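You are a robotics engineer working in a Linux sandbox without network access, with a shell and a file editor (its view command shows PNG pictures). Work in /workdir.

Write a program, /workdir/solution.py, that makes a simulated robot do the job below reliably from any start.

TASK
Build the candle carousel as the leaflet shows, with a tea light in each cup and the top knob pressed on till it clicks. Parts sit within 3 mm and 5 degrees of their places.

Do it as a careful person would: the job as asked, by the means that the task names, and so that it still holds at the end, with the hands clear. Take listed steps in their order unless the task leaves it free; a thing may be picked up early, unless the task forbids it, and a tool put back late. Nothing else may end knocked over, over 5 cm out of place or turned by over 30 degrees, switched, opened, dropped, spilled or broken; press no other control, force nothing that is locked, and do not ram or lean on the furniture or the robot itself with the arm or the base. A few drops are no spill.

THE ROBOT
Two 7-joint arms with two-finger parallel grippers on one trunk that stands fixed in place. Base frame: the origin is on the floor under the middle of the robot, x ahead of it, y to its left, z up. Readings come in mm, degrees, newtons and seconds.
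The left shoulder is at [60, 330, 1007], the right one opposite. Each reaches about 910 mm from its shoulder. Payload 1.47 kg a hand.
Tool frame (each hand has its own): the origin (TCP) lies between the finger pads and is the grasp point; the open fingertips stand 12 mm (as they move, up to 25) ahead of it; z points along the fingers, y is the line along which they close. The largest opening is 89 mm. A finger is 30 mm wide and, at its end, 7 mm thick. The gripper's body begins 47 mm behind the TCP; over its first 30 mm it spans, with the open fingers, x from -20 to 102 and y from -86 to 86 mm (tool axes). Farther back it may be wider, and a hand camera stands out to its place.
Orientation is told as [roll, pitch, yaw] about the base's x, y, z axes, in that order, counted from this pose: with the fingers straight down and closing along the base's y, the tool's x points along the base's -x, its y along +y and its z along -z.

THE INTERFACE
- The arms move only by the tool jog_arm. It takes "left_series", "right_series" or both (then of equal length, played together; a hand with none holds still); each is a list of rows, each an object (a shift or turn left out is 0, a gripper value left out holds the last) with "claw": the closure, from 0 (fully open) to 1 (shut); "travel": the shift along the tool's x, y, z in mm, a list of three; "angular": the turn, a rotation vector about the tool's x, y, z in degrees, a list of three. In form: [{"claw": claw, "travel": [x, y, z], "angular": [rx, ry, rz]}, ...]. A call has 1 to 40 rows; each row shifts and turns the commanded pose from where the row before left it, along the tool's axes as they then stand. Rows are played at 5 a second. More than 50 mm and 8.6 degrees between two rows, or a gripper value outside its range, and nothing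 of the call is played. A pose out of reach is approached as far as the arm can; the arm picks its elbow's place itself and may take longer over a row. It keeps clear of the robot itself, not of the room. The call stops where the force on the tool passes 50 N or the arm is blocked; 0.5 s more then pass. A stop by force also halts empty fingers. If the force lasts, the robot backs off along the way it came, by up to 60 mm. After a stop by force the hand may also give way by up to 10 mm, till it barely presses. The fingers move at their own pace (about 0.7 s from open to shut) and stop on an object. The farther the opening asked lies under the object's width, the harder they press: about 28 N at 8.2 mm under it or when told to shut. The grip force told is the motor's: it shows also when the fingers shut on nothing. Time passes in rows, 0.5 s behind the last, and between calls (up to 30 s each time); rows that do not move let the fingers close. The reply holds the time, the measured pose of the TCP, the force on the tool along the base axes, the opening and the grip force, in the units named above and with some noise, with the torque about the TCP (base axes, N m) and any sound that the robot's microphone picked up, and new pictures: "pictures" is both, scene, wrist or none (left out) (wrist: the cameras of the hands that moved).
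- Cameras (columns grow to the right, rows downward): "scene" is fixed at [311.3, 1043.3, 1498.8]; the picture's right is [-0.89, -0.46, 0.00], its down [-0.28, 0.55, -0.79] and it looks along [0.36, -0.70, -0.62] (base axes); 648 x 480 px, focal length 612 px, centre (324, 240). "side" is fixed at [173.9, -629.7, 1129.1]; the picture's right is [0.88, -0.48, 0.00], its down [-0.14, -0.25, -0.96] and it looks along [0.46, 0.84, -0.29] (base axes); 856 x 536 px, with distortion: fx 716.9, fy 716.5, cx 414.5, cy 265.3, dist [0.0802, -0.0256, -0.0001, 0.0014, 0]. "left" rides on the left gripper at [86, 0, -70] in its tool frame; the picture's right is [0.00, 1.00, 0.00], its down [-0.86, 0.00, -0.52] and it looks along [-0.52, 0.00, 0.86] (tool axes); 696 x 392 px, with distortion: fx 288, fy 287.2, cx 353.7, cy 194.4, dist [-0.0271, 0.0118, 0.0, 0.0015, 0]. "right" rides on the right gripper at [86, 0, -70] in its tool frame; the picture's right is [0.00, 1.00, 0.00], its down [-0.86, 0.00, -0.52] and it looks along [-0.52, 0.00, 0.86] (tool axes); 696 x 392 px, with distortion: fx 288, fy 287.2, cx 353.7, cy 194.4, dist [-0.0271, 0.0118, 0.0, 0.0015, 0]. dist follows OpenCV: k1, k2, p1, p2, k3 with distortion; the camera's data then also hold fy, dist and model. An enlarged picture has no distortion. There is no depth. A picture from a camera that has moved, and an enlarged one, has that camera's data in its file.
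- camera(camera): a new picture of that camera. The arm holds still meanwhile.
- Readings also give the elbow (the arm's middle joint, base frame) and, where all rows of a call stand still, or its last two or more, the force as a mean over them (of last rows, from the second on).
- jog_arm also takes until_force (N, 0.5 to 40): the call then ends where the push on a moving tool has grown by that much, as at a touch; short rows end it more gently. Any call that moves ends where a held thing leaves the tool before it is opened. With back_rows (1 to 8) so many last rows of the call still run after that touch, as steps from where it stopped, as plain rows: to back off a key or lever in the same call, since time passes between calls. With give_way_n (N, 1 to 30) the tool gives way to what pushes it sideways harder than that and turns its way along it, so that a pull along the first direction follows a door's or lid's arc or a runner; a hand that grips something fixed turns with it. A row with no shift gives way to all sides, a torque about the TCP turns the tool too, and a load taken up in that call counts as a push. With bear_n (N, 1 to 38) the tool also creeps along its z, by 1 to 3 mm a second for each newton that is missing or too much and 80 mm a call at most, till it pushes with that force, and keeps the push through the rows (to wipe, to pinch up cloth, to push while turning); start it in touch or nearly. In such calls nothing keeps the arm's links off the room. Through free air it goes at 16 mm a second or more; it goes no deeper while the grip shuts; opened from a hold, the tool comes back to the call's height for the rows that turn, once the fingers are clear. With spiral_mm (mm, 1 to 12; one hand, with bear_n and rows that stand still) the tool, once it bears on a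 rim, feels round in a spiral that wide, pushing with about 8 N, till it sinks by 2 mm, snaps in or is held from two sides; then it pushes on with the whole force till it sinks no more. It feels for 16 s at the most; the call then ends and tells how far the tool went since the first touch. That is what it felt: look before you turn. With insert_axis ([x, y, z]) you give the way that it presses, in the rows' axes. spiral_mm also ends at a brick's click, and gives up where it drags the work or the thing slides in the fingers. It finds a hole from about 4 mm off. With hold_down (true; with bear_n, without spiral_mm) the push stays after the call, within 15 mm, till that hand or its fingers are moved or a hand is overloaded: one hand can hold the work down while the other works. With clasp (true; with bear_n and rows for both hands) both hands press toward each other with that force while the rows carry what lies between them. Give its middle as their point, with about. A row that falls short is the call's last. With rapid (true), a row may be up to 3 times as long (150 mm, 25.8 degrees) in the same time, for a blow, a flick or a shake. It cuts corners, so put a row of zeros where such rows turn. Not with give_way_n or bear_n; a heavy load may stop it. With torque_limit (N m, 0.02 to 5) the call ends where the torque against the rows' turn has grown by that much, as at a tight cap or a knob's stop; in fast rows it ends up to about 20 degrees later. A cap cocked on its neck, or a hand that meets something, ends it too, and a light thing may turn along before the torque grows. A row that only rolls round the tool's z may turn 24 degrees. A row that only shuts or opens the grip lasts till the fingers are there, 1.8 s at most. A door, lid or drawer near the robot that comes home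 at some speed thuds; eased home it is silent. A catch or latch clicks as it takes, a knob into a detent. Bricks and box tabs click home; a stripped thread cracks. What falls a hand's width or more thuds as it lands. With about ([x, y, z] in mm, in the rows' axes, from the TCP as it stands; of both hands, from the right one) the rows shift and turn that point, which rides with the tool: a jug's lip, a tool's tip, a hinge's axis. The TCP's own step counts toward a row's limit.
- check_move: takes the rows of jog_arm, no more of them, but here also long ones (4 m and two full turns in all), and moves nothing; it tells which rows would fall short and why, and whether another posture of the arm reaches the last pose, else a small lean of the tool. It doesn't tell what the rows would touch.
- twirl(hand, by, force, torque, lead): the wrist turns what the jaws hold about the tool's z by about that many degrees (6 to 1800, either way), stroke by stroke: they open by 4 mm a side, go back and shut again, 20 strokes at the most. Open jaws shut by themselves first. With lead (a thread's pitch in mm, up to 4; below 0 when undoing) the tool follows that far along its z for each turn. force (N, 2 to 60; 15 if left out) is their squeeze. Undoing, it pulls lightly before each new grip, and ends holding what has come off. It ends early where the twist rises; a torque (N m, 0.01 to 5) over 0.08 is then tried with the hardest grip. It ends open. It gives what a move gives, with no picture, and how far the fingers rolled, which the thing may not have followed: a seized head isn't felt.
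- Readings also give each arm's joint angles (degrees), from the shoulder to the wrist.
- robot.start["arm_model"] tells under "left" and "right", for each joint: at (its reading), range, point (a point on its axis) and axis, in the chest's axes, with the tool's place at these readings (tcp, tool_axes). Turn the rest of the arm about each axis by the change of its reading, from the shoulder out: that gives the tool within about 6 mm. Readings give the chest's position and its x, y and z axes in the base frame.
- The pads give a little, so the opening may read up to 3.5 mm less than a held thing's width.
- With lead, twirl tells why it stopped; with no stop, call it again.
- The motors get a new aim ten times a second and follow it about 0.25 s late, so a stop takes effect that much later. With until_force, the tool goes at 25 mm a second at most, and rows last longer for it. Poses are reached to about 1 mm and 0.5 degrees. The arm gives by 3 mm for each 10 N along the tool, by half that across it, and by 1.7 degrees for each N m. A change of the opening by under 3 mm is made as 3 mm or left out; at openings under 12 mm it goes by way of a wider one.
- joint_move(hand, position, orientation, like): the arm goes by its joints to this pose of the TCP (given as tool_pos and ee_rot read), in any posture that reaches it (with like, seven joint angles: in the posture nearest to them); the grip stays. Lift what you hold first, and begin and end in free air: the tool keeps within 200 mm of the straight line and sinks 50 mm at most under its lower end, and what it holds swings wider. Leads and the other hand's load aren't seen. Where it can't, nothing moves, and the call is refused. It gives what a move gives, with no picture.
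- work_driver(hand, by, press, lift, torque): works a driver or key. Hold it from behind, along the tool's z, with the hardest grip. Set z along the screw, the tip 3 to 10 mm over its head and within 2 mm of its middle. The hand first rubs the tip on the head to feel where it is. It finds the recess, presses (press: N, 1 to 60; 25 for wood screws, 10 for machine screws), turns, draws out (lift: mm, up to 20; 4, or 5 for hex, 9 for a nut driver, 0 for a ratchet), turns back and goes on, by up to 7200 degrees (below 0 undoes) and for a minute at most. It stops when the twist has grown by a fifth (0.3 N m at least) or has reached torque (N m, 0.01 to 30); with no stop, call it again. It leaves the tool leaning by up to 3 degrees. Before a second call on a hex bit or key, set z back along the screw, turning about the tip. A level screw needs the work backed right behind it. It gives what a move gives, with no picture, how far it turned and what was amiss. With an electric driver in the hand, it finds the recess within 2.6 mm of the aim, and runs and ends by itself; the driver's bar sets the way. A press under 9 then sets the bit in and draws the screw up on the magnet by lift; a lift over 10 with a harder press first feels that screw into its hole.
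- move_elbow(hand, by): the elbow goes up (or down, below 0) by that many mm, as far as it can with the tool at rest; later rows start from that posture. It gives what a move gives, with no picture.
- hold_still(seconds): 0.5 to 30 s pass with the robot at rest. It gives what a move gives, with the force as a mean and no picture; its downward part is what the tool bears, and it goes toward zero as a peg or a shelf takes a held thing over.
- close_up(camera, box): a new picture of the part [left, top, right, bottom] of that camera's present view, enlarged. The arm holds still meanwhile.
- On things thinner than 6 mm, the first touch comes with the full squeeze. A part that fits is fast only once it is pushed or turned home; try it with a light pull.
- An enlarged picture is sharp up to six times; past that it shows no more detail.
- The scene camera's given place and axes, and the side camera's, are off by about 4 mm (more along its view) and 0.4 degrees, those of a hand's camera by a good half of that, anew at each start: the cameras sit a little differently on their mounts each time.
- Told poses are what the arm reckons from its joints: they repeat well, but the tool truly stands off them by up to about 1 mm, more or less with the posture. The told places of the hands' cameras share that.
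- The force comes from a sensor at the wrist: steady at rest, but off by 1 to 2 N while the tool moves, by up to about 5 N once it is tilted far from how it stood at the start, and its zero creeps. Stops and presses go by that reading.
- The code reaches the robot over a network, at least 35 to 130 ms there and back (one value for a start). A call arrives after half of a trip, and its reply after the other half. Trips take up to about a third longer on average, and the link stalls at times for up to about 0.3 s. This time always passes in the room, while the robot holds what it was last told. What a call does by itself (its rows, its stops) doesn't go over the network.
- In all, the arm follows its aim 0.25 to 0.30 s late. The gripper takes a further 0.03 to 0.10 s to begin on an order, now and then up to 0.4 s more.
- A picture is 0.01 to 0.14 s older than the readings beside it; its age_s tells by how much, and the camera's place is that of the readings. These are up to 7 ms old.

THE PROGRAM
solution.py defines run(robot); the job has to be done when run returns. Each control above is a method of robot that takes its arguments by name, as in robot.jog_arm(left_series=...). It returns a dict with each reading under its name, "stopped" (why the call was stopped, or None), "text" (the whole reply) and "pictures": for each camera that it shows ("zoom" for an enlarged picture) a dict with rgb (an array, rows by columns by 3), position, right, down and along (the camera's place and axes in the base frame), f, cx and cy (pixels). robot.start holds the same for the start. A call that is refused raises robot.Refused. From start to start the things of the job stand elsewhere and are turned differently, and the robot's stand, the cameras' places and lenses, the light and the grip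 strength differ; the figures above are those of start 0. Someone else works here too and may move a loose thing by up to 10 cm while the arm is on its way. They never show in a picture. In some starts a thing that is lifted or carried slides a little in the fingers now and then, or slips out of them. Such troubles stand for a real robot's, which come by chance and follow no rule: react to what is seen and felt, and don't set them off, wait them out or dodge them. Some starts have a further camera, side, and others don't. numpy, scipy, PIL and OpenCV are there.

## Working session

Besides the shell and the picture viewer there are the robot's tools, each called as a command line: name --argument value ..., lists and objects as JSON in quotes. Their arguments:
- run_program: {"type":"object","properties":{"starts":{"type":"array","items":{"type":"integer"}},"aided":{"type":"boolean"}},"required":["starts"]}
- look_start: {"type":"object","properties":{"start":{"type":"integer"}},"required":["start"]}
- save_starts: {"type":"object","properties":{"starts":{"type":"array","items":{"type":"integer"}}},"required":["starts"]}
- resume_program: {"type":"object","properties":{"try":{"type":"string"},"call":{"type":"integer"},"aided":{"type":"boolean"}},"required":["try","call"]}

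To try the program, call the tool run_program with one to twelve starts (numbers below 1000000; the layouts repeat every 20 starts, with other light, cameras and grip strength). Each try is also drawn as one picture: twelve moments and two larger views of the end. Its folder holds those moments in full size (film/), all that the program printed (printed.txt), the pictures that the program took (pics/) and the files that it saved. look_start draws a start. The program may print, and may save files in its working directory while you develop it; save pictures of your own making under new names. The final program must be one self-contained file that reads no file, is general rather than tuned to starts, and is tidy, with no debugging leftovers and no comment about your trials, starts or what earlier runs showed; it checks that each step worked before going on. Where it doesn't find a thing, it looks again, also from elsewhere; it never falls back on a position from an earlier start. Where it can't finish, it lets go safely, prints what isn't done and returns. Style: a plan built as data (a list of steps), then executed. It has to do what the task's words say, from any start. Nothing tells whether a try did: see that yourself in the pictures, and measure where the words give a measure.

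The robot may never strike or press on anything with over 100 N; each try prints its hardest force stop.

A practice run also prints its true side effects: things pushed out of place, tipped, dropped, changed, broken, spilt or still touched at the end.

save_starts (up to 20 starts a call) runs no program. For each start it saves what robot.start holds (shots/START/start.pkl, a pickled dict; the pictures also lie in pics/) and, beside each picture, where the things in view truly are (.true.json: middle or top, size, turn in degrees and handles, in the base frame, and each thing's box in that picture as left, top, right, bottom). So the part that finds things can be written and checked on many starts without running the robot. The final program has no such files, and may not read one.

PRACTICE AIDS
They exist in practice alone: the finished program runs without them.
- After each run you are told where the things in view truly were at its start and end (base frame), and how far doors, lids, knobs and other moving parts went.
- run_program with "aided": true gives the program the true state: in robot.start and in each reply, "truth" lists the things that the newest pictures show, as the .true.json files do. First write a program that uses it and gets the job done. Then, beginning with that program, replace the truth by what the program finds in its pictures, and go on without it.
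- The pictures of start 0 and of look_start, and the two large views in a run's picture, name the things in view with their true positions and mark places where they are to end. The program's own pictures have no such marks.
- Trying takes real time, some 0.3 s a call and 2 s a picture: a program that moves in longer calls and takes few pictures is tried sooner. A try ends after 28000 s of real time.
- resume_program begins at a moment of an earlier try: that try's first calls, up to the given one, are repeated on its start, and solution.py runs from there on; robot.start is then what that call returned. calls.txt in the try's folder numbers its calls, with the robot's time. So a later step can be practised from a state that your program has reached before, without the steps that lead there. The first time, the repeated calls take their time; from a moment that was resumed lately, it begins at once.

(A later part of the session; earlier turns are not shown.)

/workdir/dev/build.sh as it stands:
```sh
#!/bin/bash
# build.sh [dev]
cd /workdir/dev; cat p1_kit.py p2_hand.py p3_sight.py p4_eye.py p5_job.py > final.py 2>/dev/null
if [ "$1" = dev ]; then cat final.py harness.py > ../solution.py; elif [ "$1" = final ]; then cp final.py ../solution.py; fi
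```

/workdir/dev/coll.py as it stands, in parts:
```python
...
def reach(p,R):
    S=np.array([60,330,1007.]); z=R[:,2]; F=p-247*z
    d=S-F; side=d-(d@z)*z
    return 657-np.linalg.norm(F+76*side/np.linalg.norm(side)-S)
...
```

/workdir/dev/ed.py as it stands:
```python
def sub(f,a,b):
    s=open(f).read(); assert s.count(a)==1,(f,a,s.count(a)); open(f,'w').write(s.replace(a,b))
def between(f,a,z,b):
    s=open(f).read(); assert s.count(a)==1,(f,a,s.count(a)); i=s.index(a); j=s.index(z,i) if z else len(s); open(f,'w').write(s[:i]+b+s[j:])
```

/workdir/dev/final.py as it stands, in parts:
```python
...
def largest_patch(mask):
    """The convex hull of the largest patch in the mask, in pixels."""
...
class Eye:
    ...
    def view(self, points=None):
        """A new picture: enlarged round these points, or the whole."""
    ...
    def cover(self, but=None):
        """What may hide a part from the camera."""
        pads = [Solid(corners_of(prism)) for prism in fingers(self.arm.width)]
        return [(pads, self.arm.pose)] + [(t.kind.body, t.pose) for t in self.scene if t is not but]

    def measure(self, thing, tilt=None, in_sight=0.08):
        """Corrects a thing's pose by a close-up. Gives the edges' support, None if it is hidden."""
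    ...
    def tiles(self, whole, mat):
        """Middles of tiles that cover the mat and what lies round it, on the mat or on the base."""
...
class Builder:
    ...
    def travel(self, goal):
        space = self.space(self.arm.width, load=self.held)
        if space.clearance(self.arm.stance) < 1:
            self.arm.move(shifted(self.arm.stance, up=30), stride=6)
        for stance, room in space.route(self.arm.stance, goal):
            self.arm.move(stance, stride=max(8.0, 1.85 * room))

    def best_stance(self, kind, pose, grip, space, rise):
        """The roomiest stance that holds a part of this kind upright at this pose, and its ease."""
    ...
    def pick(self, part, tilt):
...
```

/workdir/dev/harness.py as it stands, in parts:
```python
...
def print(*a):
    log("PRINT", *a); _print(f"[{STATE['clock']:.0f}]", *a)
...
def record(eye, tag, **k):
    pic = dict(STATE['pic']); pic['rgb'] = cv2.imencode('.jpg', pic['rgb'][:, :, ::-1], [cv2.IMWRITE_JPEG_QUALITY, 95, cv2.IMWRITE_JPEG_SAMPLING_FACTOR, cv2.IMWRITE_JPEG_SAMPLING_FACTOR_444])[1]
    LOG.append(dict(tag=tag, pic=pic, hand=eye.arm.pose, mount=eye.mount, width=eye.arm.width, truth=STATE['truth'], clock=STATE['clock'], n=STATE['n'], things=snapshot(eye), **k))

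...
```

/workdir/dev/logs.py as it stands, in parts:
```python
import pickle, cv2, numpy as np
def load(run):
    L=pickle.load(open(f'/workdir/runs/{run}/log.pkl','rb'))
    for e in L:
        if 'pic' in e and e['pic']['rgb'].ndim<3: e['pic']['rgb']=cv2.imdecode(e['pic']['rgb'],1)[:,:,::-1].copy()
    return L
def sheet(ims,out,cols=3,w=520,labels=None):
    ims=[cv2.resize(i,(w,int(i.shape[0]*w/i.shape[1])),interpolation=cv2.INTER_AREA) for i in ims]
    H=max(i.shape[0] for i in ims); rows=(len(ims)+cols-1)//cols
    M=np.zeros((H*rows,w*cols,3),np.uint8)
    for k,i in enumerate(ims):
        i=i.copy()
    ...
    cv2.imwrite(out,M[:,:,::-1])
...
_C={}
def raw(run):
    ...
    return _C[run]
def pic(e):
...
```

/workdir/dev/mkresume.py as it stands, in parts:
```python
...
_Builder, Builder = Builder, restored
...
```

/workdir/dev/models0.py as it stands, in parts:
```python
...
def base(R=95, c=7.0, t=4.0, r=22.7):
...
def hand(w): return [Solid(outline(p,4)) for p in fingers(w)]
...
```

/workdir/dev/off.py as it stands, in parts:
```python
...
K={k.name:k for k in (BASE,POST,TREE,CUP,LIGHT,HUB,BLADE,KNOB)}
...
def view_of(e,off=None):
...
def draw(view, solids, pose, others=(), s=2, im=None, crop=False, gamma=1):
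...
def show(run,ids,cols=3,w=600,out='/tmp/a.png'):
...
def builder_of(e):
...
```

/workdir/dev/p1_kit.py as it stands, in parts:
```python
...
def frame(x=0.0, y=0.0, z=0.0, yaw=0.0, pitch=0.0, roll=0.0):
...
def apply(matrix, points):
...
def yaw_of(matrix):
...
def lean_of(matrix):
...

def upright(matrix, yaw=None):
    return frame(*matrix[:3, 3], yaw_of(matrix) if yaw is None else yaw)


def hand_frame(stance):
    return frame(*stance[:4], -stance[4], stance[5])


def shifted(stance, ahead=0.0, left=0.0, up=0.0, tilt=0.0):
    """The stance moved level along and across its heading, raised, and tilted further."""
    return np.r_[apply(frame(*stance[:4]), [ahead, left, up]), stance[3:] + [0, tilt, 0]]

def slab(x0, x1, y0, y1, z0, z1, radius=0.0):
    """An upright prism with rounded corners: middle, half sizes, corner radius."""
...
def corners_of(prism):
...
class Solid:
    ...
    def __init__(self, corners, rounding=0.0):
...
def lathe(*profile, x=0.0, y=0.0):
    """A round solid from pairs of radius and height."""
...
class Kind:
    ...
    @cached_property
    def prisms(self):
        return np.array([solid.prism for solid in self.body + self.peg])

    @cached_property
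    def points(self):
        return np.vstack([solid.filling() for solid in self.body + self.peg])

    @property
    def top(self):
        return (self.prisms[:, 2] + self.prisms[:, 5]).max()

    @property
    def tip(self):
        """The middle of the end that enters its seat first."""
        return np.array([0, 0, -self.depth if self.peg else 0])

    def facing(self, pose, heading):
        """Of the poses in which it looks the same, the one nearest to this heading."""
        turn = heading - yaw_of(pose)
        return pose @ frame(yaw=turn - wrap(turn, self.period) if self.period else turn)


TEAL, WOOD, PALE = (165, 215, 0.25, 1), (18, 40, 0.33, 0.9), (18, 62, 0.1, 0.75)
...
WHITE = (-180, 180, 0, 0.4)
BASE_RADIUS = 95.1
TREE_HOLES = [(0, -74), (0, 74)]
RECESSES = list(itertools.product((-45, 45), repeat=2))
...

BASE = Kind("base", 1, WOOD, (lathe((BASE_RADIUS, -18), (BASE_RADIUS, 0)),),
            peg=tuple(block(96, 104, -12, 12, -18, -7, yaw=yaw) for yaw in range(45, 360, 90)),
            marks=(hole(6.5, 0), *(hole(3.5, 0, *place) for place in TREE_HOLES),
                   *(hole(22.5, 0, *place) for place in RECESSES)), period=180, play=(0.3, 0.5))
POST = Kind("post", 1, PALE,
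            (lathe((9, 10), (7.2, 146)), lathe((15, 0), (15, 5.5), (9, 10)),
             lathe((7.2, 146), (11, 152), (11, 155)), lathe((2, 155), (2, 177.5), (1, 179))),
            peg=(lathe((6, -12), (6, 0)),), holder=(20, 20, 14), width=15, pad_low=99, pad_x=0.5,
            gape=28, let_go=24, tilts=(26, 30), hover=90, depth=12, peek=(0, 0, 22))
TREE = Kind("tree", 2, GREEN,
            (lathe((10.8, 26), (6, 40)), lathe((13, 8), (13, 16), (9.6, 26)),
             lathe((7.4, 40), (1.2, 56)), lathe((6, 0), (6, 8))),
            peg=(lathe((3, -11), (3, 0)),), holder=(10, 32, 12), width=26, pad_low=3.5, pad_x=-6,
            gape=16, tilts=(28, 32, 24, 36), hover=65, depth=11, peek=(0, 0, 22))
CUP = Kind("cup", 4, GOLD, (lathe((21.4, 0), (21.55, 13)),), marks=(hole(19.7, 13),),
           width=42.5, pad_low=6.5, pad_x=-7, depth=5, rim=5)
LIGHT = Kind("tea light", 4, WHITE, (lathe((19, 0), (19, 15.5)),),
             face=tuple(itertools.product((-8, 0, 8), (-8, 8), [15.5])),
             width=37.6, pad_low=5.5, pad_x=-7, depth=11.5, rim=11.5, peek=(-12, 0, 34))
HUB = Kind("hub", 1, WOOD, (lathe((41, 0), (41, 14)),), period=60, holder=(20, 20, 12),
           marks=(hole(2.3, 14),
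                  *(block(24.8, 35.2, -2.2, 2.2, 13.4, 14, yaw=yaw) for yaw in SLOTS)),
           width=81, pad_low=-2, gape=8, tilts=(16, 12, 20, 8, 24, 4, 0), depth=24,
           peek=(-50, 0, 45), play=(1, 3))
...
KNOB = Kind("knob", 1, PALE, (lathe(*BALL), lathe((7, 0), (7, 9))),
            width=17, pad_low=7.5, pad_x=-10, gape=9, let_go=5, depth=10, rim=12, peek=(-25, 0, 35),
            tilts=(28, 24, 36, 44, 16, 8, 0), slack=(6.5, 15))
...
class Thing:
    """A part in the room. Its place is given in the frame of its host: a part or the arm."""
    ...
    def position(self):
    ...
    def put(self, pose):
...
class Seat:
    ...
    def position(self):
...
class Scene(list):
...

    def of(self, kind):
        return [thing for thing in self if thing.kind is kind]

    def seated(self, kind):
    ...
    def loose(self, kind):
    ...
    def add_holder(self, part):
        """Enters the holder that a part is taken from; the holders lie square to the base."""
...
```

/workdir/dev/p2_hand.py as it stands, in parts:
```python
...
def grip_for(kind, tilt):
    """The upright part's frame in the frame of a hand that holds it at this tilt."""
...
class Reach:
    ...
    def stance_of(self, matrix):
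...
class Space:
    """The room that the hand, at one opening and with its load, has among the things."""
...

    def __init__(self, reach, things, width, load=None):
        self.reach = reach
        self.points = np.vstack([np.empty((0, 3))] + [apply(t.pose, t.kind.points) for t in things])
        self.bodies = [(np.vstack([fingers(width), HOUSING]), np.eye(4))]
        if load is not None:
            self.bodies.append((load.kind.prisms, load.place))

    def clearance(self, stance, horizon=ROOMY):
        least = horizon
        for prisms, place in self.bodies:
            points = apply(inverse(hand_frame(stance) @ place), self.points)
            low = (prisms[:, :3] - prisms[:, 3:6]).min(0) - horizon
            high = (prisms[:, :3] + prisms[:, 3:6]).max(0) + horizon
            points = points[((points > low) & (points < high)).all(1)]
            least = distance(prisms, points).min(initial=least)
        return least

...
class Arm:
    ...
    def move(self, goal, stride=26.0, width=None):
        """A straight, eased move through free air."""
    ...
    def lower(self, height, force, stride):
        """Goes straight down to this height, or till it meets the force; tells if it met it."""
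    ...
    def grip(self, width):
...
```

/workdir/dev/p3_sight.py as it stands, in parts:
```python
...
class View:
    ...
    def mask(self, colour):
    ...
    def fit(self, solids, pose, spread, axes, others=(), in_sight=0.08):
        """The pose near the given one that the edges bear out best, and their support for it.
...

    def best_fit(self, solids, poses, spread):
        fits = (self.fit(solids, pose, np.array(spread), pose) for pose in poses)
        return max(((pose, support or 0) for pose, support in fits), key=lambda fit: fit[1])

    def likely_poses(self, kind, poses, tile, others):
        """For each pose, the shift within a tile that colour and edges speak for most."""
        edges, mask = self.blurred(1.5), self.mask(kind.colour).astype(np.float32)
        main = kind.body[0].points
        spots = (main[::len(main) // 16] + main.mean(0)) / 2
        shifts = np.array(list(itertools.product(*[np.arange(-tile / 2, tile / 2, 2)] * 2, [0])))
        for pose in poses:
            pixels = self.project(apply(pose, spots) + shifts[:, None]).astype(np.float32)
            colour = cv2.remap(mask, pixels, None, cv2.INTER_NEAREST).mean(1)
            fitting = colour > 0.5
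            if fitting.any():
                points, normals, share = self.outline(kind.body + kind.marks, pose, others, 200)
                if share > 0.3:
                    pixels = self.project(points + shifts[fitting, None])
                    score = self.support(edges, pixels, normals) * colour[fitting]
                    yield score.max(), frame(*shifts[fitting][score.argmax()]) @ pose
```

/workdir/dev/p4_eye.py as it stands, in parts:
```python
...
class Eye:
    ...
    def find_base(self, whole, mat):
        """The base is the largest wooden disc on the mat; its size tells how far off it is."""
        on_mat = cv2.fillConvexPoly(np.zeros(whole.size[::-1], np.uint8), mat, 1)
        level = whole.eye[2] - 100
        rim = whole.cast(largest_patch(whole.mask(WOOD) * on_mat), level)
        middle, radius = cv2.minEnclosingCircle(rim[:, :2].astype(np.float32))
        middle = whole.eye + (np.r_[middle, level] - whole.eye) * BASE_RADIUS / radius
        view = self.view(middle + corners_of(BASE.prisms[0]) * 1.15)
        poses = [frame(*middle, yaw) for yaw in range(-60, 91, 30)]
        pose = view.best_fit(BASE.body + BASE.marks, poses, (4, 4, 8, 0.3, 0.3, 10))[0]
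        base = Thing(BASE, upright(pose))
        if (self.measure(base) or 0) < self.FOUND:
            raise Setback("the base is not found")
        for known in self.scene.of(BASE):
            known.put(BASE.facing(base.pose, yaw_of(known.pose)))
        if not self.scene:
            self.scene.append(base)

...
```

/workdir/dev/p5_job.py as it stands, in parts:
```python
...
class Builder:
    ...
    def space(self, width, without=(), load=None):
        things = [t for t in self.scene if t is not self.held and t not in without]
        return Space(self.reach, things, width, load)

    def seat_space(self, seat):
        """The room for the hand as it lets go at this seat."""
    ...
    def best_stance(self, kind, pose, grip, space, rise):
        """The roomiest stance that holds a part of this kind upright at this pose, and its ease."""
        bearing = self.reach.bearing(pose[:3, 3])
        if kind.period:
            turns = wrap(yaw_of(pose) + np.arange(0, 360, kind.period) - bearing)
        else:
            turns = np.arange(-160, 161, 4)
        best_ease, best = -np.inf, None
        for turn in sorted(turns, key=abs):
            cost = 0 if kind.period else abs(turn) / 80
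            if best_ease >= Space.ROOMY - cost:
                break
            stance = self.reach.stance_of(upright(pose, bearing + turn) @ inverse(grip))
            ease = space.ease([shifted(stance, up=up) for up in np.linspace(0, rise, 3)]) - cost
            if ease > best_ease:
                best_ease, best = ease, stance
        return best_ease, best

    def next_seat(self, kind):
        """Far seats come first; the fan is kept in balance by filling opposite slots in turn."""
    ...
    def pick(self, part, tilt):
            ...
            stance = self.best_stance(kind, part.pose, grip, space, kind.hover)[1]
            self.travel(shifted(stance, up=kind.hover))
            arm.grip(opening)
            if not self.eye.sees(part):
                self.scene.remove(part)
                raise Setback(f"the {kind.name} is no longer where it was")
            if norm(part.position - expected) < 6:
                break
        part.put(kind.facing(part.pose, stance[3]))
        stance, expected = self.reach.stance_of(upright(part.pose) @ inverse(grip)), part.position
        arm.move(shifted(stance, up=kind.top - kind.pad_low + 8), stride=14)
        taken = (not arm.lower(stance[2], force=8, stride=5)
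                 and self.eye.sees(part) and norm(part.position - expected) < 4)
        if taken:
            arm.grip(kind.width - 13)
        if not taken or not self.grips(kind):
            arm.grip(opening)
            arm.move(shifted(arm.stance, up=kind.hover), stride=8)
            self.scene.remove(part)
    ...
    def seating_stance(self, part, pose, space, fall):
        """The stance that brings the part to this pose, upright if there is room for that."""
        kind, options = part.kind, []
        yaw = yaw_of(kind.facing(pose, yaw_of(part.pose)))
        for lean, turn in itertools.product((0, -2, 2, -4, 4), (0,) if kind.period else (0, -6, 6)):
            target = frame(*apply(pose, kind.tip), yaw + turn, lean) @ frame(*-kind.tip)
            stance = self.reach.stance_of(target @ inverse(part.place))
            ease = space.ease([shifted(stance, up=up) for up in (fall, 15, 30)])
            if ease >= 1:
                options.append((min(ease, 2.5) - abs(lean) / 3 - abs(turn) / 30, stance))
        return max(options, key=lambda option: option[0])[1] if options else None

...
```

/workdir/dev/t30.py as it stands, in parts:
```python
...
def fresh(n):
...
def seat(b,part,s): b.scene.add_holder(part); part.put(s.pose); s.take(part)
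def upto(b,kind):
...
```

```bash
cd /workdir/dev && cat > exp_lean.py <<'E'
def lay(b, part, x, y, z, tilt=0, lean=0):
    """injected: sets a part down at a chosen spot"""
    b.pick(part, tilt)
    space = b.space(part.kind.width + 14)
    st = b.best_stance(part.kind, frame(x, y, z), part.place, space, 30)[1]
    b.travel(shifted(st, up=30)); b.arm.lower(st[2], 4, 3)
    b.arm.grip(min(88, part.kind.width + 16)); b.scene.remove(part); b.arm.move(shifted(b.arm.stance, up=50), stride=10)
    return st
def scene_one(b):
    L = sorted(b.scene.loose(LIGHT), key=lambda t: -t.position[1]); B = b.scene.of(BASE)[0].position
    c = min(b.scene.seated(CUP), key=lambda t: t.position[0] + t.position[1]).position
    return [lay(b, L[0], B[0] - 99 * np.cos(.35), B[1] - 99 * np.sin(.35), 746),
            lay(b, L[1], c[0] + 1, c[1] - 9, 754),
            lay(b, L[2], L[3].position[0] + 8, L[3].position[1] + 21, 744),
            lay(b, b.scene.loose(HUB)[0], 660, 660, 730, 16)]
def scene_two(b):
    L = sorted(b.scene.loose(LIGHT), key=lambda t: -t.position[1]); B = b.scene.of(BASE)[0].position
    c = min(b.scene.seated(CUP), key=lambda t: t.position[0] + t.position[1]).position
    return [lay(b, L[0], B[0] - 102 * np.cos(1.2), B[1] - 102 * np.sin(1.2), 752),
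            lay(b, L[1], c[0] - 20, c[1] + 17, 758),
            lay(b, L[2], L[3].position[0] + 4, L[3].position[1] + 5, 746),
            lay(b, b.scene.loose(HUB)[0], 700, 575 + 64, 742, 16)]
def _run(robot):
    b = Builder(robot)
    sts = SCENE(b)
    for t in b.scene.loose(LIGHT): b.scene.remove(t)
    def shoot(tag, p, r):
        b.eye.view(p + corners_of(slab(-r, r, -r, r, -10, 20))); record(b.eye, (tag,), aim=p)
    spots = [st[:3] - [0, 0, 28] for st in sts]
    for lo in b.lookouts[:2]:
        b.travel(lo); b.arm.grip(88); b.eye.view()
        for i, p in enumerate(spots): shoot('far', p, 55 if i == 3 else 35)
    for i, st in enumerate(sts):
        b.travel(shifted(st, up=45)); shoot('near', spots[i], 55 if i == 3 else 35)
    b.travel(b.lookouts[0])
E
(cat exp_lean.py; echo "SCENE = scene_one") > /tmp/x.py; python mkresume.py 027_start76 79 /tmp/x.py
```

```text
call 235
```

resume_program --try "027_start76" --call 235 --aided true

```text
start 76: the program ran to its end; ended at 536 s after 105 calls; force stops 0; side effects: none; picture: runs/029_start76/film.png
truly, at the start (base frame, mm): carousel post middle [795.0, 95.0, 823.0], turned -90.0 degrees; wooden tree middle [795.0, 17.0, 760.0], turned -90.0 degrees; wooden tree middle [795.0, -47.0, 760.0], turned -90.0 degrees; candle cup middle [705.0, 100.0, 732.0], turned -90.0 degrees; tea light middle [615.0, 100.0, 734.0], turned -90.0 degrees; candle cup middle [705.0, 25.0, 732.0], turned -90.0 degrees; tea light middle [615.0, 25.0, 734.0], turned -90.0 degrees; candle cup middle [705.0, -50.0, 732.0], turned -90.0 degrees; tea light middle [615.0, -50.0, 734.0], turned -90.0 degrees; candle cup middle [705.0, -125.0, 732.0], turned -90.0 degrees; tea light middle [615.0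, -125.0, 734.0], turned -90.0 degrees; fan hub middle [695.0, 605.0, 745.0], turned -90.0 degrees; fan blade middle [618.0, 395.0, 742.0], turned 0.0 degrees; fan blade middle [618.0, 463.0, 742.0], turned 0.0 degrees; fan blade middle [618.0, 531.0, 742.0], turned 0.0 degrees; fan blade middle [748.0, 395.0, 742.0], turned 0.0 degrees
truly, at the end (base frame, mm): carousel post middle [725.0, 250.0, 827.0], turned -78.0 degrees; wooden tree middle [726.0, 176.0, 766.0], turned -51.0 degrees; wooden tree middle [725.0, 325.0, 766.0], turned -83.0 degrees; candle cup middle [771.0, 206.0, 745.0], turned 31.0 degrees; tea light middle [628.0, 214.0, 745.0], turned -79.0 degrees; candle cup middle [771.0, 296.0, 745.0], turned -47.0 degrees; tea light middle [681.0, 205.0, 748.0], turned -42.0 degrees; candle cup middle [681.0, 205.0, 745.0], turned -58.0 degrees; tea light middle [626.0, -101.0, 745.0], turned -171.0 degrees; candle cup middle [680.0, 295.0, 745.0], turned -38.0 degrees; tea light middle [615.0, -125.0, 734.0], turned -90.0 degrees; fan hub middle [663.0, 661.0, 736.0], turned 179.0 degrees; fan blade middle [618.0, 395.0, 742.0], turned 0.0 degrees; fan blade middle [618.0, 463.0, 742.0], turned 0.0 degrees; fan blade middle [618.0, 531.0, 742.0], turned 0.0 degrees; fan blade middle [748.0, 395.0, 742.0], turned 0.0 degrees
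```

```bash
cd /workdir/dev && (cat exp_lean.py; echo "SCENE = scene_two") > /tmp/x.py; python mkresume.py 027_start76 79 /tmp/x.py; python - <<'E'
from off import *
L=raw('029_start76'); ids=[i for i,e in enumerate(L) if e['tag'][0] in('far','near')]
show('029_start76',ids,cols=4,w=400)
for t in L[ids[0]-1]['truth']:
    if 'light' in t['name'] or 'hub' in t['name']: print(t)
E
```

```text
call 235
{'name': 'tea light', 'centre': [628.0, 214.0, 745.0], 'size': [38.0, 38.0, 16.0], 'yaw': -79.0, 'tilt': 48, 'foot_top_z': [723.0, 767.0]}
{'name': 'tea light', 'centre': [681.0, 205.0, 748.0], 'size': [38.0, 38.0, 16.0], 'yaw': -42.0, 'tilt': 0, 'foot_top_z': [740.0, 756.0]}
{'name': 'tea light', 'centre': [626.0, -101.0, 745.0], 'size': [38.0, 38.0, 16.0], 'yaw': -171.0, 'tilt': 51, 'foot_top_z': [719.0, 771.0]}
{'name': 'tea light', 'centre': [615.0, -125.0, 734.0], 'size': [38.0, 38.0, 16.0], 'yaw': -90.0, 'tilt': 0, 'foot_top_z': [726.0, 742.0]}
{'name': 'fan hub', 'centre': [663.0, 661.0, 736.0], 'size': [81.0, 81.0, 14.0], 'yaw': 179.0, 'tilt': 14, 'foot_top_z': [719.0, 754.0]}
```

View /tmp/a.png

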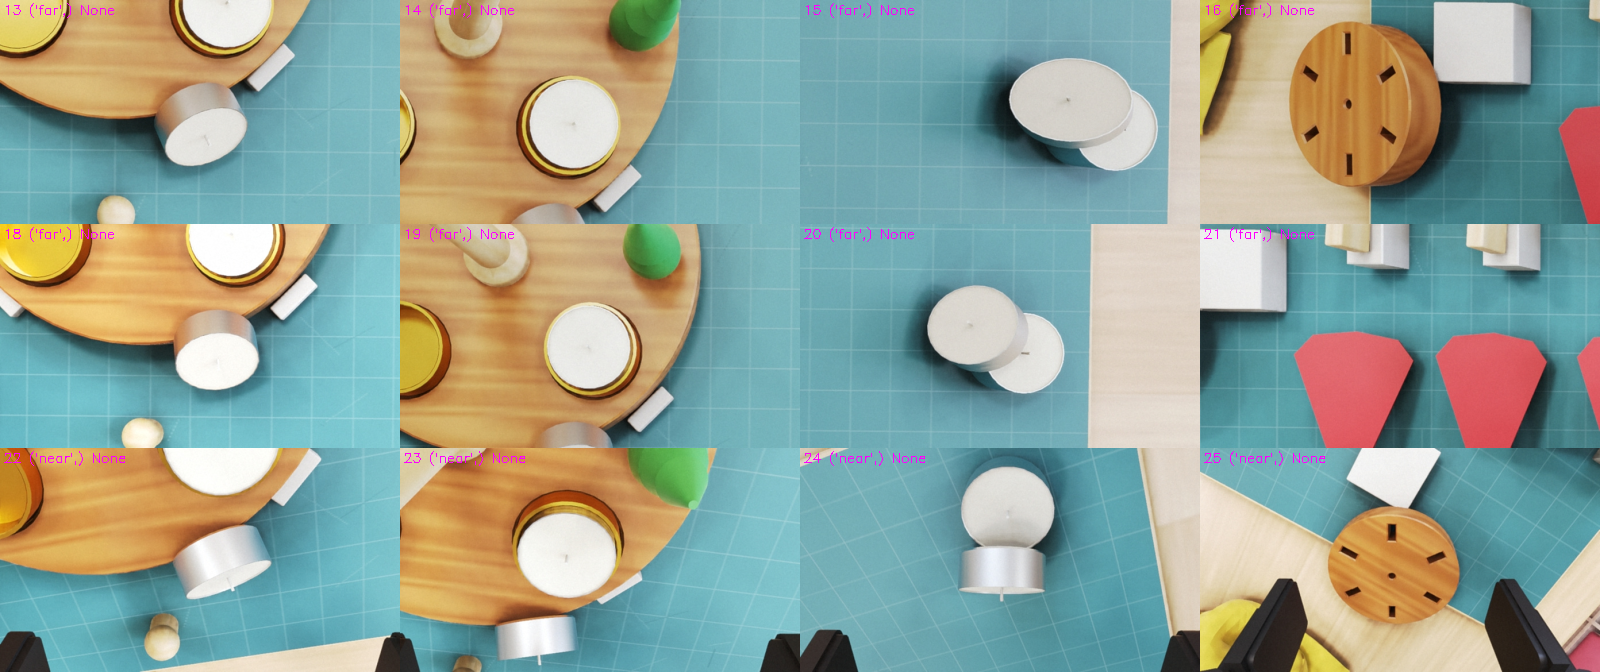

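resume_program --try "027_start76" --call 235 --aided true

```text
start 76: the program ran to its end; ended at 528 s after 105 calls; force stops 0; side effects: none; picture: runs/030_start76/film.png
truly, at the start (base frame, mm): carousel post middle [795.0, 95.0, 823.0], turned -90.0 degrees; wooden tree middle [795.0, 17.0, 760.0], turned -90.0 degrees; wooden tree middle [795.0, -47.0, 760.0], turned -90.0 degrees; candle cup middle [705.0, 100.0, 732.0], turned -90.0 degrees; tea light middle [615.0, 100.0, 734.0], turned -90.0 degrees; candle cup middle [705.0, 25.0, 732.0], turned -90.0 degrees; tea light middle [615.0, 25.0, 734.0], turned -90.0 degrees; candle cup middle [705.0, -50.0, 732.0], turned -90.0 degrees; tea light middle [615.0, -50.0, 734.0], turned -90.0 degrees; candle cup middle [705.0, -125.0, 732.0], turned -90.0 degrees; tea light middle [615.0, -125.0, 734.0], turned -90.0 degrees; fan hub middle [695.0, 605.0, 745.0], turned -90.0 degrees; fan blade middle [618.0, 395.0, 742.0], turned 0.0 degrees; fan blade middle [618.0, 463.0, 742.0], turned 0.0 degrees; fan blade middle [618.0, 531.0, 742.0], turned 0.0 degrees; fan blade middle [748.0, 395.0, 742.0], turned 0.0 degrees
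truly, at the end (base frame, mm): carousel post middle [725.0, 250.0, 827.0], turned -78.0 degrees; wooden tree middle [726.0, 176.0, 766.0], turned -51.0 degrees; wooden tree middle [725.0, 325.0, 766.0], turned -83.0 degrees; candle cup middle [771.0, 206.0, 745.0], turned 31.0 degrees; tea light middle [688.0, 151.0, 744.0], turned -56.0 degrees; candle cup middle [771.0, 296.0, 745.0], turned -47.0 degrees; tea light middle [660.0, 224.0, 758.0], turned -68.0 degrees; candle cup middle [681.0, 205.0, 745.0], turned -58.0 degrees; tea light middle [620.0, -121.0, 750.0], turned -96.0 degrees; candle cup middle [680.0, 295.0, 745.0], turned -38.0 degrees; tea light middle [615.0, -125.0, 734.0], turned -90.0 degrees; fan hub middle [700.0, 659.0, 737.0], turned -56.0 degrees; fan blade middle [618.0, 395.0, 742.0], turned 0.0 degrees; fan blade middle [618.0, 463.0, 742.0], turned 0.0 degrees; fan blade middle [618.0, 531.0, 742.0], turned 0.0 degrees; fan blade middle [748.0, 395.0, 742.0], turned 0.0 degrees
```

```bash
cd /workdir/dev && python - <<'E'
from ed import sub
f='p1_kit.py'
sub(f,'''def upright(matrix, yaw=None):
    return frame(*matrix[:3, 3], yaw_of(matrix) if yaw is None else yaw)
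''','''def upright(matrix, yaw=None):
    return frame(*matrix[:3, 3], yaw_of(matrix) if yaw is None else yaw)


def leans(matrix):
    return lean_of(matrix) > 6


def levelled(matrix):
    return matrix if leans(matrix) else upright(matrix)
''')
f='p2_hand.py'
sub(f,'''        self.reach = reach
        self.points = np.vstack([np.empty((0, 3))] + [apply(t.pose, t.kind.points) for t in things])
''','''        self.reach, self.table = reach, table
        self.points = np.vstack([np.empty((0, 3))] + [apply(t.pose, t.kind.points) for t in things])
''')
sub(f,'def __init__(self, reach, things, width, load=None):','def __init__(self, reach, table, things, width, load=None):')
sub(f,'''        least = horizon
        for prisms, place in self.bodies:
''','''        up, hand = hand_frame(stance)[2], self.bodies[0][0]
        lowest = (up[3] + hand[:, :3] @ up[:3] - hand[:, 3:6] @ abs(up[:3])).min()
        least = min(horizon, 4 * (lowest - self.table))
        for prisms, place in self.bodies:
''')
f='p1_kit.py'
sub(f,'''    def of(self, kind):
''','''    @property
    def table(self):
        """The height of the mat that the base stands on."""
        return min((apply(base.pose, [0, 0, -BASE_HEIGHT])[2] for base in self.of(BASE)), default=0)

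    def of(self, kind):
''')
sub(f,'BASE_RADIUS = 95.1\n','BASE_RADIUS, BASE_HEIGHT = 95.1, 18\n')
sub(f,'(lathe((BASE_RADIUS, -18), (BASE_RADIUS, 0)),)','(lathe((BASE_RADIUS, -BASE_HEIGHT), (BASE_RADIUS, 0)),)')
f='p5_job.py'
sub(f,'return Space(self.reach, things, width, load)','return Space(self.reach, self.scene.table, things, width, load)')
sub(f,'''            stance = self.reach.stance_of(upright(pose, bearing + turn) @ inverse(grip))
            ease =''','''            turned = levelled(pose) @ frame(yaw=bearing + turn - yaw_of(pose))
            stance = self.reach.stance_of(turned @ inverse(grip))
            cost += max(0, abs(stance[5]) - 6) / 4
            ease =''')
E
./build.sh; cat > t41.py <<'E'
from t30 import *
rng=np.random.default_rng(1)
def leaning(kind,x,y,az,lean,z=726):
    p=frame(x,y,0,az,lean)@frame(z=-8); p[2,3]+=z-apply(p,kind.points)[:,2].min(); return p
for it in range(24):
    b=fresh(int(rng.integers(20))); upto(b,LIGHT); when=int(rng.integers(4))
    for i in range(when): seat(b,max(b.scene.loose(LIGHT),key=lambda t:t.position[1]),b.next_seat(LIGHT))
    s=b.next_seat(LIGHT); part=max(b.scene.loose(LIGHT),key=lambda t:t.position[1]); home=part.pose
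    if it%3<2:
        az=rng.uniform(190,270); part.put(leaning(LIGHT,725+104*np.cos(np.radians(az)),250+104*np.sin(np.radians(az)),az,48))
    else:
        az=rng.uniform(0,360); part.put(leaning(LIGHT,rng.uniform(610,700),rng.uniform(20,110),az,90))
    sp=b.space(LIGHT.width+LIGHT.gape,[part]); sh=b.space(LIGHT.width+LIGHT.let_go,[part]); R=[]
    for tilt in range(-48,61,12):
        g=grip_for(LIGHT,tilt); e,st=b.best_stance(LIGHT,part.pose,g,sp,45)
        if e>=1: R.append((tilt,round(e),int(st[4]),'seat',round(b.best_stance(LIGHT,s.pose,g,b.seat_space(s),31)[0]),'home',round(b.best_stance(LIGHT,home,g,sh,31)[0])))
    print(when,int(az),int(lean_of(part.pose)),'direct',[r[0] for r in R if r[4]>=1],'home',[(r[0],r[2]) for r in R if r[6]>=1],flush=True)
E
timeout 550 python t41.py
```

```text
2 266 48 direct [-48, -36, -24, 24, 36, 48, 60] home [(-36, 9), (-24, 23), (24, -23), (36, -9), (48, 2), (60, 12)]
0 265 48 direct [-24, 24, 36] home [(-36, 9), (-24, 23), (24, -23), (36, -9), (48, 2), (60, 12)]
1 152 90 direct [] home []
2 192 48 direct [-48, -36, 60] home [(-36, 7), (60, 12)]
3 233 48 direct [-36, -24, -12, 0, 12, 24, 36, 60] home [(-36, 9), (-24, 23), (-12, 35), (0, 47), (12, -35), (24, -23), (36, -9), (48, 0), (60, 12)]
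1 283 90 direct [] home [(60, -29)]
0 222 48 direct [-24, -12, 0, 12, 24, 36] home [(-36, 8), (-24, 23), (-12, 35), (0, 46), (12, -35), (24, -23), (36, -8), (48, 3), (60, 12)]
0 210 48 direct [-24, 12, 24, 36] home [(-36, 11), (-24, 23), (12, 53), (24, -23), (36, -10), (48, 0), (60, 12)]
3 100 90 direct [60] home [(60, -29)]
3 247 48 direct [-36, -24, -12, 0, 12, 24, 36, 60] home [(-36, 10), (-24, 21), (-12, 35), (0, 47), (12, -35), (24, -23), (36, -11), (48, 0), (60, 12)]
2 212 48 direct [-48, -36, -24, 12, 24, 36, 48, 60] home [(-36, 11), (-24, 23), (12, 53), (24, -23), (36, -10), (48, 0), (60, 12)]
0 349 90 direct [] home []
2 252 48 direct [-48, -36, -24, -12, 0, 12, 24, 36, 48, 60] home [(-36, 10), (-24, 21), (-12, 35), (0, 47), (12, 59), (24, -23), (36, -11), (48, 0), (60, 12)]
2 263 48 direct [-48, -36, -24, -12, 12, 24, 36, 48, 60] home [(-36, 11), (-24, 23), (-12, 35), (12, -35), (24, -23), (36, -10), (48, 1), (60, 12)]
0 190 90 direct [] home [(60, -29)]
2 258 48 direct [-48, -36, -24, -12, 0, 12, 24, 36, 48, 60] home [(-36, 11), (-24, 22), (-12, 35), (0, 47), (12, -35), (24, -23), (36, -10), (48, 0), (60, 12)]
2 210 48 direct [-48, -36, -24, 12, 24, 36, 48, 60] home [(-36, 11), (-24, 23), (12, 53), (24, -23), (36, -10), (48, 0), (60, 12)]
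3 183 90 direct [] home []
0 255 48 direct [-24, -12, 0, 12, 24, 36] home [(-36, 11), (-24, 23), (-12, 35), (0, 47), (12, 59), (24, -23), (36, -11), (48, 0), (60, 12)]
2 252 48 direct [-48, -36, -24, -12, 0, 12, 24, 36, 48, 60] home [(-36, 11), (-24, 22), (-12, 35), (0, 47), (12, 59), (24, -23), (36, -11), (48, 0), (60, 12)]
0 288 90 direct [] home []
3 258 48 direct [-36, -24, -12, 0, 12, 24, 36, 60] home [(-36, 11), (-24, 23), (-12, 35), (0, 47), (12, -35), (24, -23), (36, -11), (48, 0), (60, 12)]
3 227 48 direct [-36, -24, -12, 0, 12, 24, 36, 60] home [(-36, 8), (-24, 23), (-12, 35), (0, 47), (12, 59), (24, -23), (36, -8), (48, 0), (60, 12)]
1 2 90 direct [] home []
```

```bash
cd /workdir/dev && cat > t42.py <<'E'
from off import *
ims=[];labs=[]
for run in ('029_start76','030_start76'):
    L=raw(run); far=[i for i,e in enumerate(L) if e['tag'][0]=='far']; whole=[i for i,e in enumerate(L) if e['tag'][0]=='whole']
    for n,i in enumerate(far):
        e=L[i]; w=L[whole[n//4]]; kind=HUB if n%4==3 else LIGHT
        tr=min([t for t in L[whole[0]]['truth'] if kind.name in t['name']],key=lambda t:norm(t['centre']-e['aim']))
        b=builder_of(e); W=view_of(w); mat=largest_patch(W.mask(TEAL))
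        poses=[frame(x,y,z+kind.holder[2],yaw) for x,y,z in b.eye.tiles(W,mat) for yaw in np.arange(0,kind.period or 1,10)]
        G=sorted(W.likely_poses(kind,poses,40,b.eye.cover()),key=lambda g:-g[0])
        near=[(k,s,p) for k,(s,p) in enumerate(G) if norm(p[:2,3]-tr['centre'][:2])<25]
        if not near: print(run,i,tr['centre'],'no candidate'); continue
        k,s,p=near[0]; v=view_of(e); t=Thing(kind,p); b.eye.view=lambda pts=None:v
        q=b.eye.measure(t,in_sight=.25)
        if q is None: continue
        t0=time.time(); mid=frame(z=kind.top/2); cover=b.eye.cover(); solids=kind.body+kind.marks
        fits=[]
        for yaw in range(0,360,45):
            start=p@frame(z=6)@mid@frame(yaw=yaw,pitch=35)@frame(yaw=-yaw)@inverse(mid)
            fits.append(v.fit(solids,start,np.array([5,5,5,12,12,8*(kind is HUB)]),start@mid,cover,.25))
        pose,q2=max(fits,key=lambda f:f[1] or 0); pose,q3=v.fit(solids,pose,np.array([2,2,3,3,3,3*(kind is HUB)]),pose@mid,cover,.25)
        print(run,i,tr['centre'],tr['tilt'],'rank',k,round(s,2),'upright',round(q,2),'lean',np.array([f[1] or 0 for f in fits]),round(q3,2),apply(pose,[0,0,kind.top/2])-tr['centre'],round(lean_of(pose)),round(time.time()-t0,1))
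        ims.append(draw(v,solids,pose,cover)); labs.append(f'{run} {i}')
sheet(ims,'/tmp/a.png',cols=5,w=320,labels=labs)
E
python t42.py
```

```text
029_start76 13 [628.0, 214.0, 745.0] 48 rank 6 0.35 upright 0.26 lean [0.27 0.32 0.36 0.3  0.72 0.64 0.28 0.34] 0.74 [-0.72 -0.31 -4.03] 49 1.1
029_start76 14 [681.0, 205.0, 748.0] 0 rank 0 0.84 upright 0.87 lean [0.59 0.69 0.76 0.75 0.69 0.66 0.7  0.65] 0.76 [-1.47  1.62 10.86] 17 1.2
029_start76 15 [626.0, -101.0, 745.0] 51 rank 2 0.44 upright 0.21 lean [0.29 0.42 0.65 0.28 0.23 0.19 0.15 0.21] 0.66 [ 0.29 -4.24 -6.87] 44 1.2
029_start76 16 [663.0, 661.0, 736.0] 14 rank 0 0.32 upright 0.15 lean [0.15 0.33 0.2  0.13 0.14 0.08 0.1  0.1 ] 0.33 [  1.64 -12.35  17.54] 43 3.4
029_start76 18 [628.0, 214.0, 745.0] 48 rank 2 0.5 upright 0.39 lean [0.33 0.35 0.32 0.33 0.63 0.62 0.38 0.33] 0.74 [-0.33  1.69 -4.9 ] 48 1.1
029_start76 19 [681.0, 205.0, 748.0] 0 rank 0 0.85 upright 0.81 lean [0.68 0.61 0.65 0.62 0.67 0.64 0.66 0.65] 0.79 [-0.88  0.8   2.69] 3 1.1
029_start76 20 [626.0, -101.0, 745.0] 51 rank 3 0.46 upright 0.24 lean [0.05 0.41 0.43 0.41 0.48 0.31 0.24 0.26] 0.51 [ 3.36  4.61 -3.02] 20 1.2
029_start76 21 [663.0, 661.0, 736.0] no candidate
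030_start76 13 [688.0, 151.0, 744.0] 41 rank 3 0.39 upright 0.17 lean [0.27 0.29 0.23 0.29 0.21 0.4  0.4  0.2 ] 0.49 [-0.63  2.53  5.84] 42 1.3
030_start76 14 [660.0, 224.0, 758.0] 20 rank 0 0.78 upright 0.67 lean [0.61 0.59 0.75 0.74 0.62 0.49 0.47 0.54] 0.77 [-1.78  0.31 -3.42] 13 1.2
030_start76 15 [620.0, -121.0, 750.0] 0 rank 2 0.44 upright 0.42 lean [0.37 0.26 0.27 0.15 0.17 0.19 0.2  0.21] 0.44 [ -2.32 -13.87 -13.38] 0 1.2
030_start76 16 [700.0, 659.0, 737.0] 14 rank 0 0.27 upright 0.17 lean [0.09 0.16 0.36 0.36 0.1  0.12 0.12 0.1 ] 0.4 [  0.11 -10.05   9.77] 15 2.8
030_start76 18 [688.0, 151.0, 744.0] 41 rank 1 0.55 upright 0.32 lean [0.31 0.23 0.39 0.29 0.36 0.52 0.64 0.28] 0.7 [0.63 0.94 0.04] 41 1.2
030_start76 19 [660.0, 224.0, 758.0] 20 rank 0 0.72 upright 0.34 lean [0.36 0.24 0.75 0.78 0.73 0.4  0.45 0.41] 0.78 [-0.1   1.76 -0.97] 20 1.2
030_start76 20 [620.0, -121.0, 750.0] 0 rank 3 0.43 upright 0.32 lean [0.19 0.28 0.24 0.31 0.23 0.25 0.28 0.3 ] 0.32 [  0.07 -15.15 -13.  ] 33 1.2
030_start76 21 [700.0, 659.0, 737.0] no candidate
```

View /tmp/a.png

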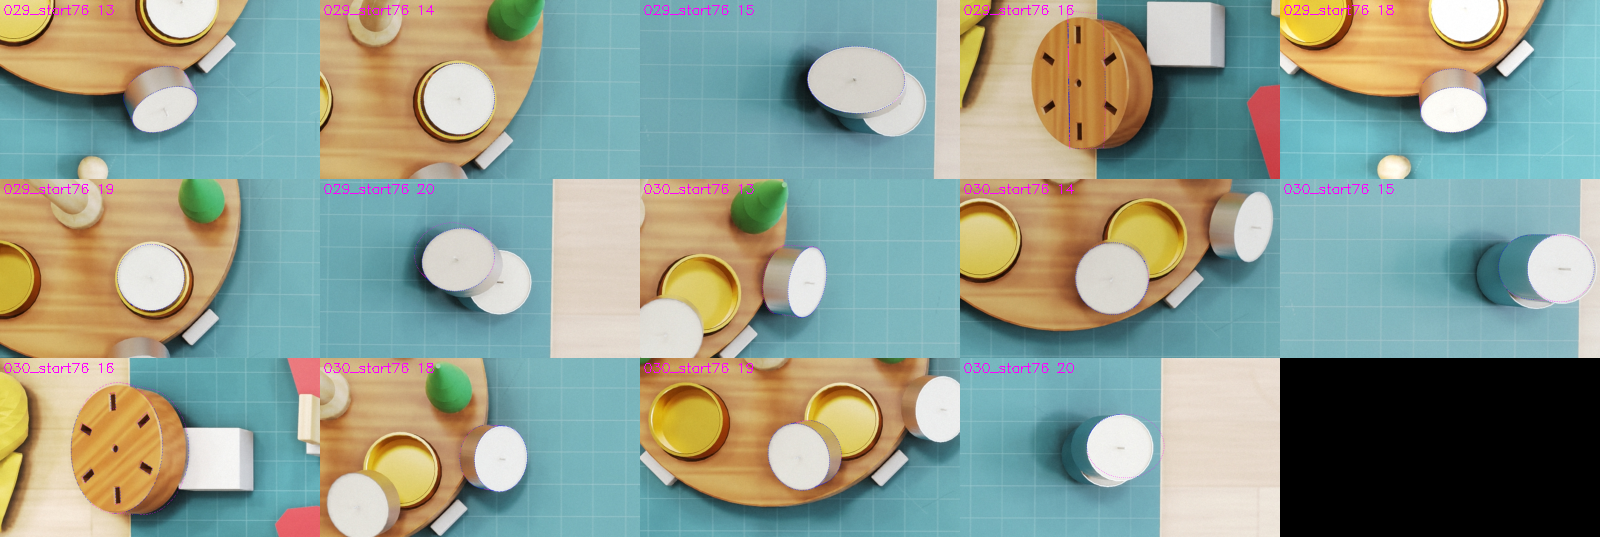

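```bash
cd /workdir/dev && cat > t43.py <<'E'
from t30 import *
from dataclasses import replace
rng=np.random.default_rng(1)
def leaning(kind,x,y,az,lean,z=726):
    p=frame(x,y,0,az,lean)@frame(z=-kind.prisms[0,2]); p[2,3]+=z-apply(p,kind.points)[:,2].min(); return p
kind=K[sys.argv[1]]
if kind is TREE:
    object.__setattr__(TREE,'pad_x',-1); object.__setattr__(TREE,'pad_low',2)
for it in range(16):
    b=fresh(int(rng.integers(20))); upto(b,kind); when=int(rng.integers(kind.count))
    for i in range(when): seat(b,max(b.scene.loose(kind),key=lambda t:t.position[1]),b.next_seat(kind))
    s=b.next_seat(kind); part=max(b.scene.loose(kind),key=lambda t:t.position[1]); home=part.pose; b.scene.add_holder(part)
    others=np.vstack([apply(t.pose,t.kind.points) for t in b.scene if t is not part])
    while 1:
        az=rng.uniform(0,360); x,y=(rng.uniform(690,800),rng.uniform(0,330)) if kind is not KNOB else (rng.uniform(570,640),rng.uniform(180,320)); r=np.hypot(x-725,y-250)
        if 85<r<110: continue
        part.put(leaning(kind,x,y,az,{TREE:102,POST:91.5,KNOB:84}[kind],744.5 if r<90 else 726))
        P=apply(part.pose,kind.points); O=others[others[:,2]>P[:,2].min()+.2]
        if norm(P[::5,None]-O[None],axis=2).min()>3: break
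    sp=b.space(kind.width+kind.gape,[part]); R=[]
    for tilt in (-60,-54,-48,-42,-36,44,52,60,66,72,80):
        g=grip_for(kind,tilt); e,st=b.best_stance(kind,part.pose,g,sp,kind.hover)
        if e>=1: R.append((tilt,round(e),round(b.best_stance(kind,s.pose,g,b.seat_space(s),31)[0])))
    print(when,int(x),int(y),int(az),'pick',[r[0] for r in R],'direct',[r for r in R if r[2]>=1],flush=True)
E
(timeout 550 python t43.py tree > /tmp/tree.txt &  timeout 550 python t43.py post > /tmp/post.txt; wait; cat /tmp/tree.txt; echo; cat /tmp/post.txt)
```

```text
1 705 313 342 pick [] direct []
0 739 44 109 pick [] direct []
0 743 323 100 pick [-60, 60, 66, 72, 80] direct [(60, 2, 13), (66, 2, 3)]
1 749 91 260 pick [] direct []
0 775 202 224 pick [] direct []
1 760 281 22 pick [] direct []
1 765 259 295 pick [] direct []
0 784 289 307 pick [] direct []
0 690 213 98 pick [] direct []
1 791 272 242 pick [] direct []
1 769 215 136 pick [] direct []
0 759 267 312 pick [] direct []
0 711 328 195 pick [] direct []
0 766 42 274 pick [] direct []
0 782 239 211 pick [] direct []
0 753 320 112 pick [72, 80] direct []

0 705 313 342 pick [] direct []
0 736 273 112 pick [44, 60, 66, 72, 80] direct [(44, 1, 13), (60, 1, 13), (66, 3, 13), (72, 5, 13), (80, 7, 13)]
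0 693 248 197 pick [66, 72, 80] direct [(66, 2, 13), (72, 5, 13), (80, 7, 13)]
0 726 260 193 pick [66, 72, 80] direct [(66, 3, 13), (72, 5, 13), (80, 6, 13)]
0 718 247 73 pick [-60, 60, 66, 72, 80] direct [(-60, 1, 13), (60, 1, 13), (66, 3, 13), (72, 4, 13), (80, 6, 13)]
0 769 178 346 pick [] direct []
0 758 256 41 pick [] direct []
0 783 195 230 pick [-60, -54, -48, 44, 52, 60, 66, 72, 80] direct [(-60, 3, 13), (-54, 2, 13), (-48, 2, 13), (44, 3, 13), (52, 3, 13), (60, 4, 13), (66, 6, 13), (72, 7, 13), (80, 7, 13)]
0 746 168 302 pick [80] direct [(80, 7, 13)]
0 706 270 271 pick [-60, -54, -48, 52, 60, 66, 72, 80] direct [(-60, 1, 13), (-54, 2, 13), (-48, 2, 13), (52, 2, 13), (60, 1, 13), (66, 2, 13), (72, 3, 13), (80, 5, 13)]
0 711 264 283 pick [66, 72, 80] direct [(66, 2, 13), (72, 3, 13), (80, 5, 13)]
0 698 282 68 pick [-60, -54, 52, 60, 66, 72, 80] direct [(-60, 3, 13), (-54, 2, 13), (52, 1, 13), (60, 3, 13), (66, 4, 13), (72, 5, 13), (80, 6, 13)]
0 761 237 2 pick [] direct []
0 743 295 54 pick [80] direct [(80, 4, 13)]
0 692 222 212 pick [60, 66, 72, 80] direct [(60, 2, 13), (66, 5, 13), (72, 6, 13), (80, 8, 13)]
0 780 292 330 pick [] direct []
```

```bash
cd /workdir/dev && python - <<'E'
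from ed import sub, between
f='p1_kit.py'
between(f,'    def facing(self, pose, heading):','        return pose @ frame(yaw=turn - wrap','''    def facing(self, pose, model):
        """Of the poses in which it looks the same, the one that is turned most like the model."""
        turn = yaw_of(inverse(pose) @ model)
''')
f='p5_job.py'
sub(f,'''        part.put(kind.facing(part.pose, stance[3]))
        stance, expected = self.reach.stance_of(upright(part.pose) @ inverse(grip)), part.position
''','''        part.put(kind.facing(part.pose, hand_frame(stance) @ grip))
        stance, expected = self.reach.stance_of(levelled(part.pose) @ inverse(grip)), part.position
''')
sub(f,'yaw = yaw_of(kind.facing(pose, yaw_of(part.pose)))','yaw = yaw_of(kind.facing(pose, part.pose))')
f='p4_eye.py'
sub(f,'BASE.facing(base.pose, yaw_of(known.pose))','BASE.facing(base.pose, known.pose)')
f='p3_sight.py'
between(f,'    def best_fit(self, solids, poses, spread):','    def likely_poses','''    def best_fit(self, solids, poses, spreads, others=()):
        """Fits the solids from each pose, and goes on from the best with narrower spreads."""
        for spread in spreads:
            fits = [self.fit(solids, pose, np.array(spread), pose, others) for pose in poses]
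            fits = sorted(((pose, support or 0) for pose, support in fits), key=lambda fit: -fit[1])
            poses = [pose for pose, _ in fits[:1 + len(fits) // 5]]
        return fits[0]

''')
E
grep -n "best_fit" p*.py; sed -n '/def facing/,/^$/p' p1_kit.py; cat ed.py
```

```text
p3_sight.py:118:    def best_fit(self, solids, poses, spreads, others=()):
p4_eye.py:38:        seen = view.best_fit(OPEN_FINGERS, guesses, (3, 3, 3, 0, 0, 0))[0]
p4_eye.py:39:        seen, support = view.best_fit(OPEN_FINGERS, [seen], (1, 1, 1, 0.3, 0.3, 0.3))
p4_eye.py:110:        pose = view.best_fit(BASE.body + BASE.marks, poses, (4, 4, 8, 0.3, 0.3, 10))[0]
    def facing(self, pose, model):
        """Of the poses in which it looks the same, the one that is turned most like the model."""
        turn = yaw_of(inverse(pose) @ model)
        return pose @ frame(yaw=turn - wrap(turn, self.period) if self.period else turn)

def sub(f,a,b):
    s=open(f).read(); assert s.count(a)==1,(f,a,s.count(a)); open(f,'w').write(s.replace(a,b))
def between(f,a,z,b):
    s=open(f).read(); assert s.count(a)==1,(f,a,s.count(a)); i=s.index(a); j=s.index(z,i) if z else len(s); open(f,'w').write(s[:i]+b+s[j:])
```

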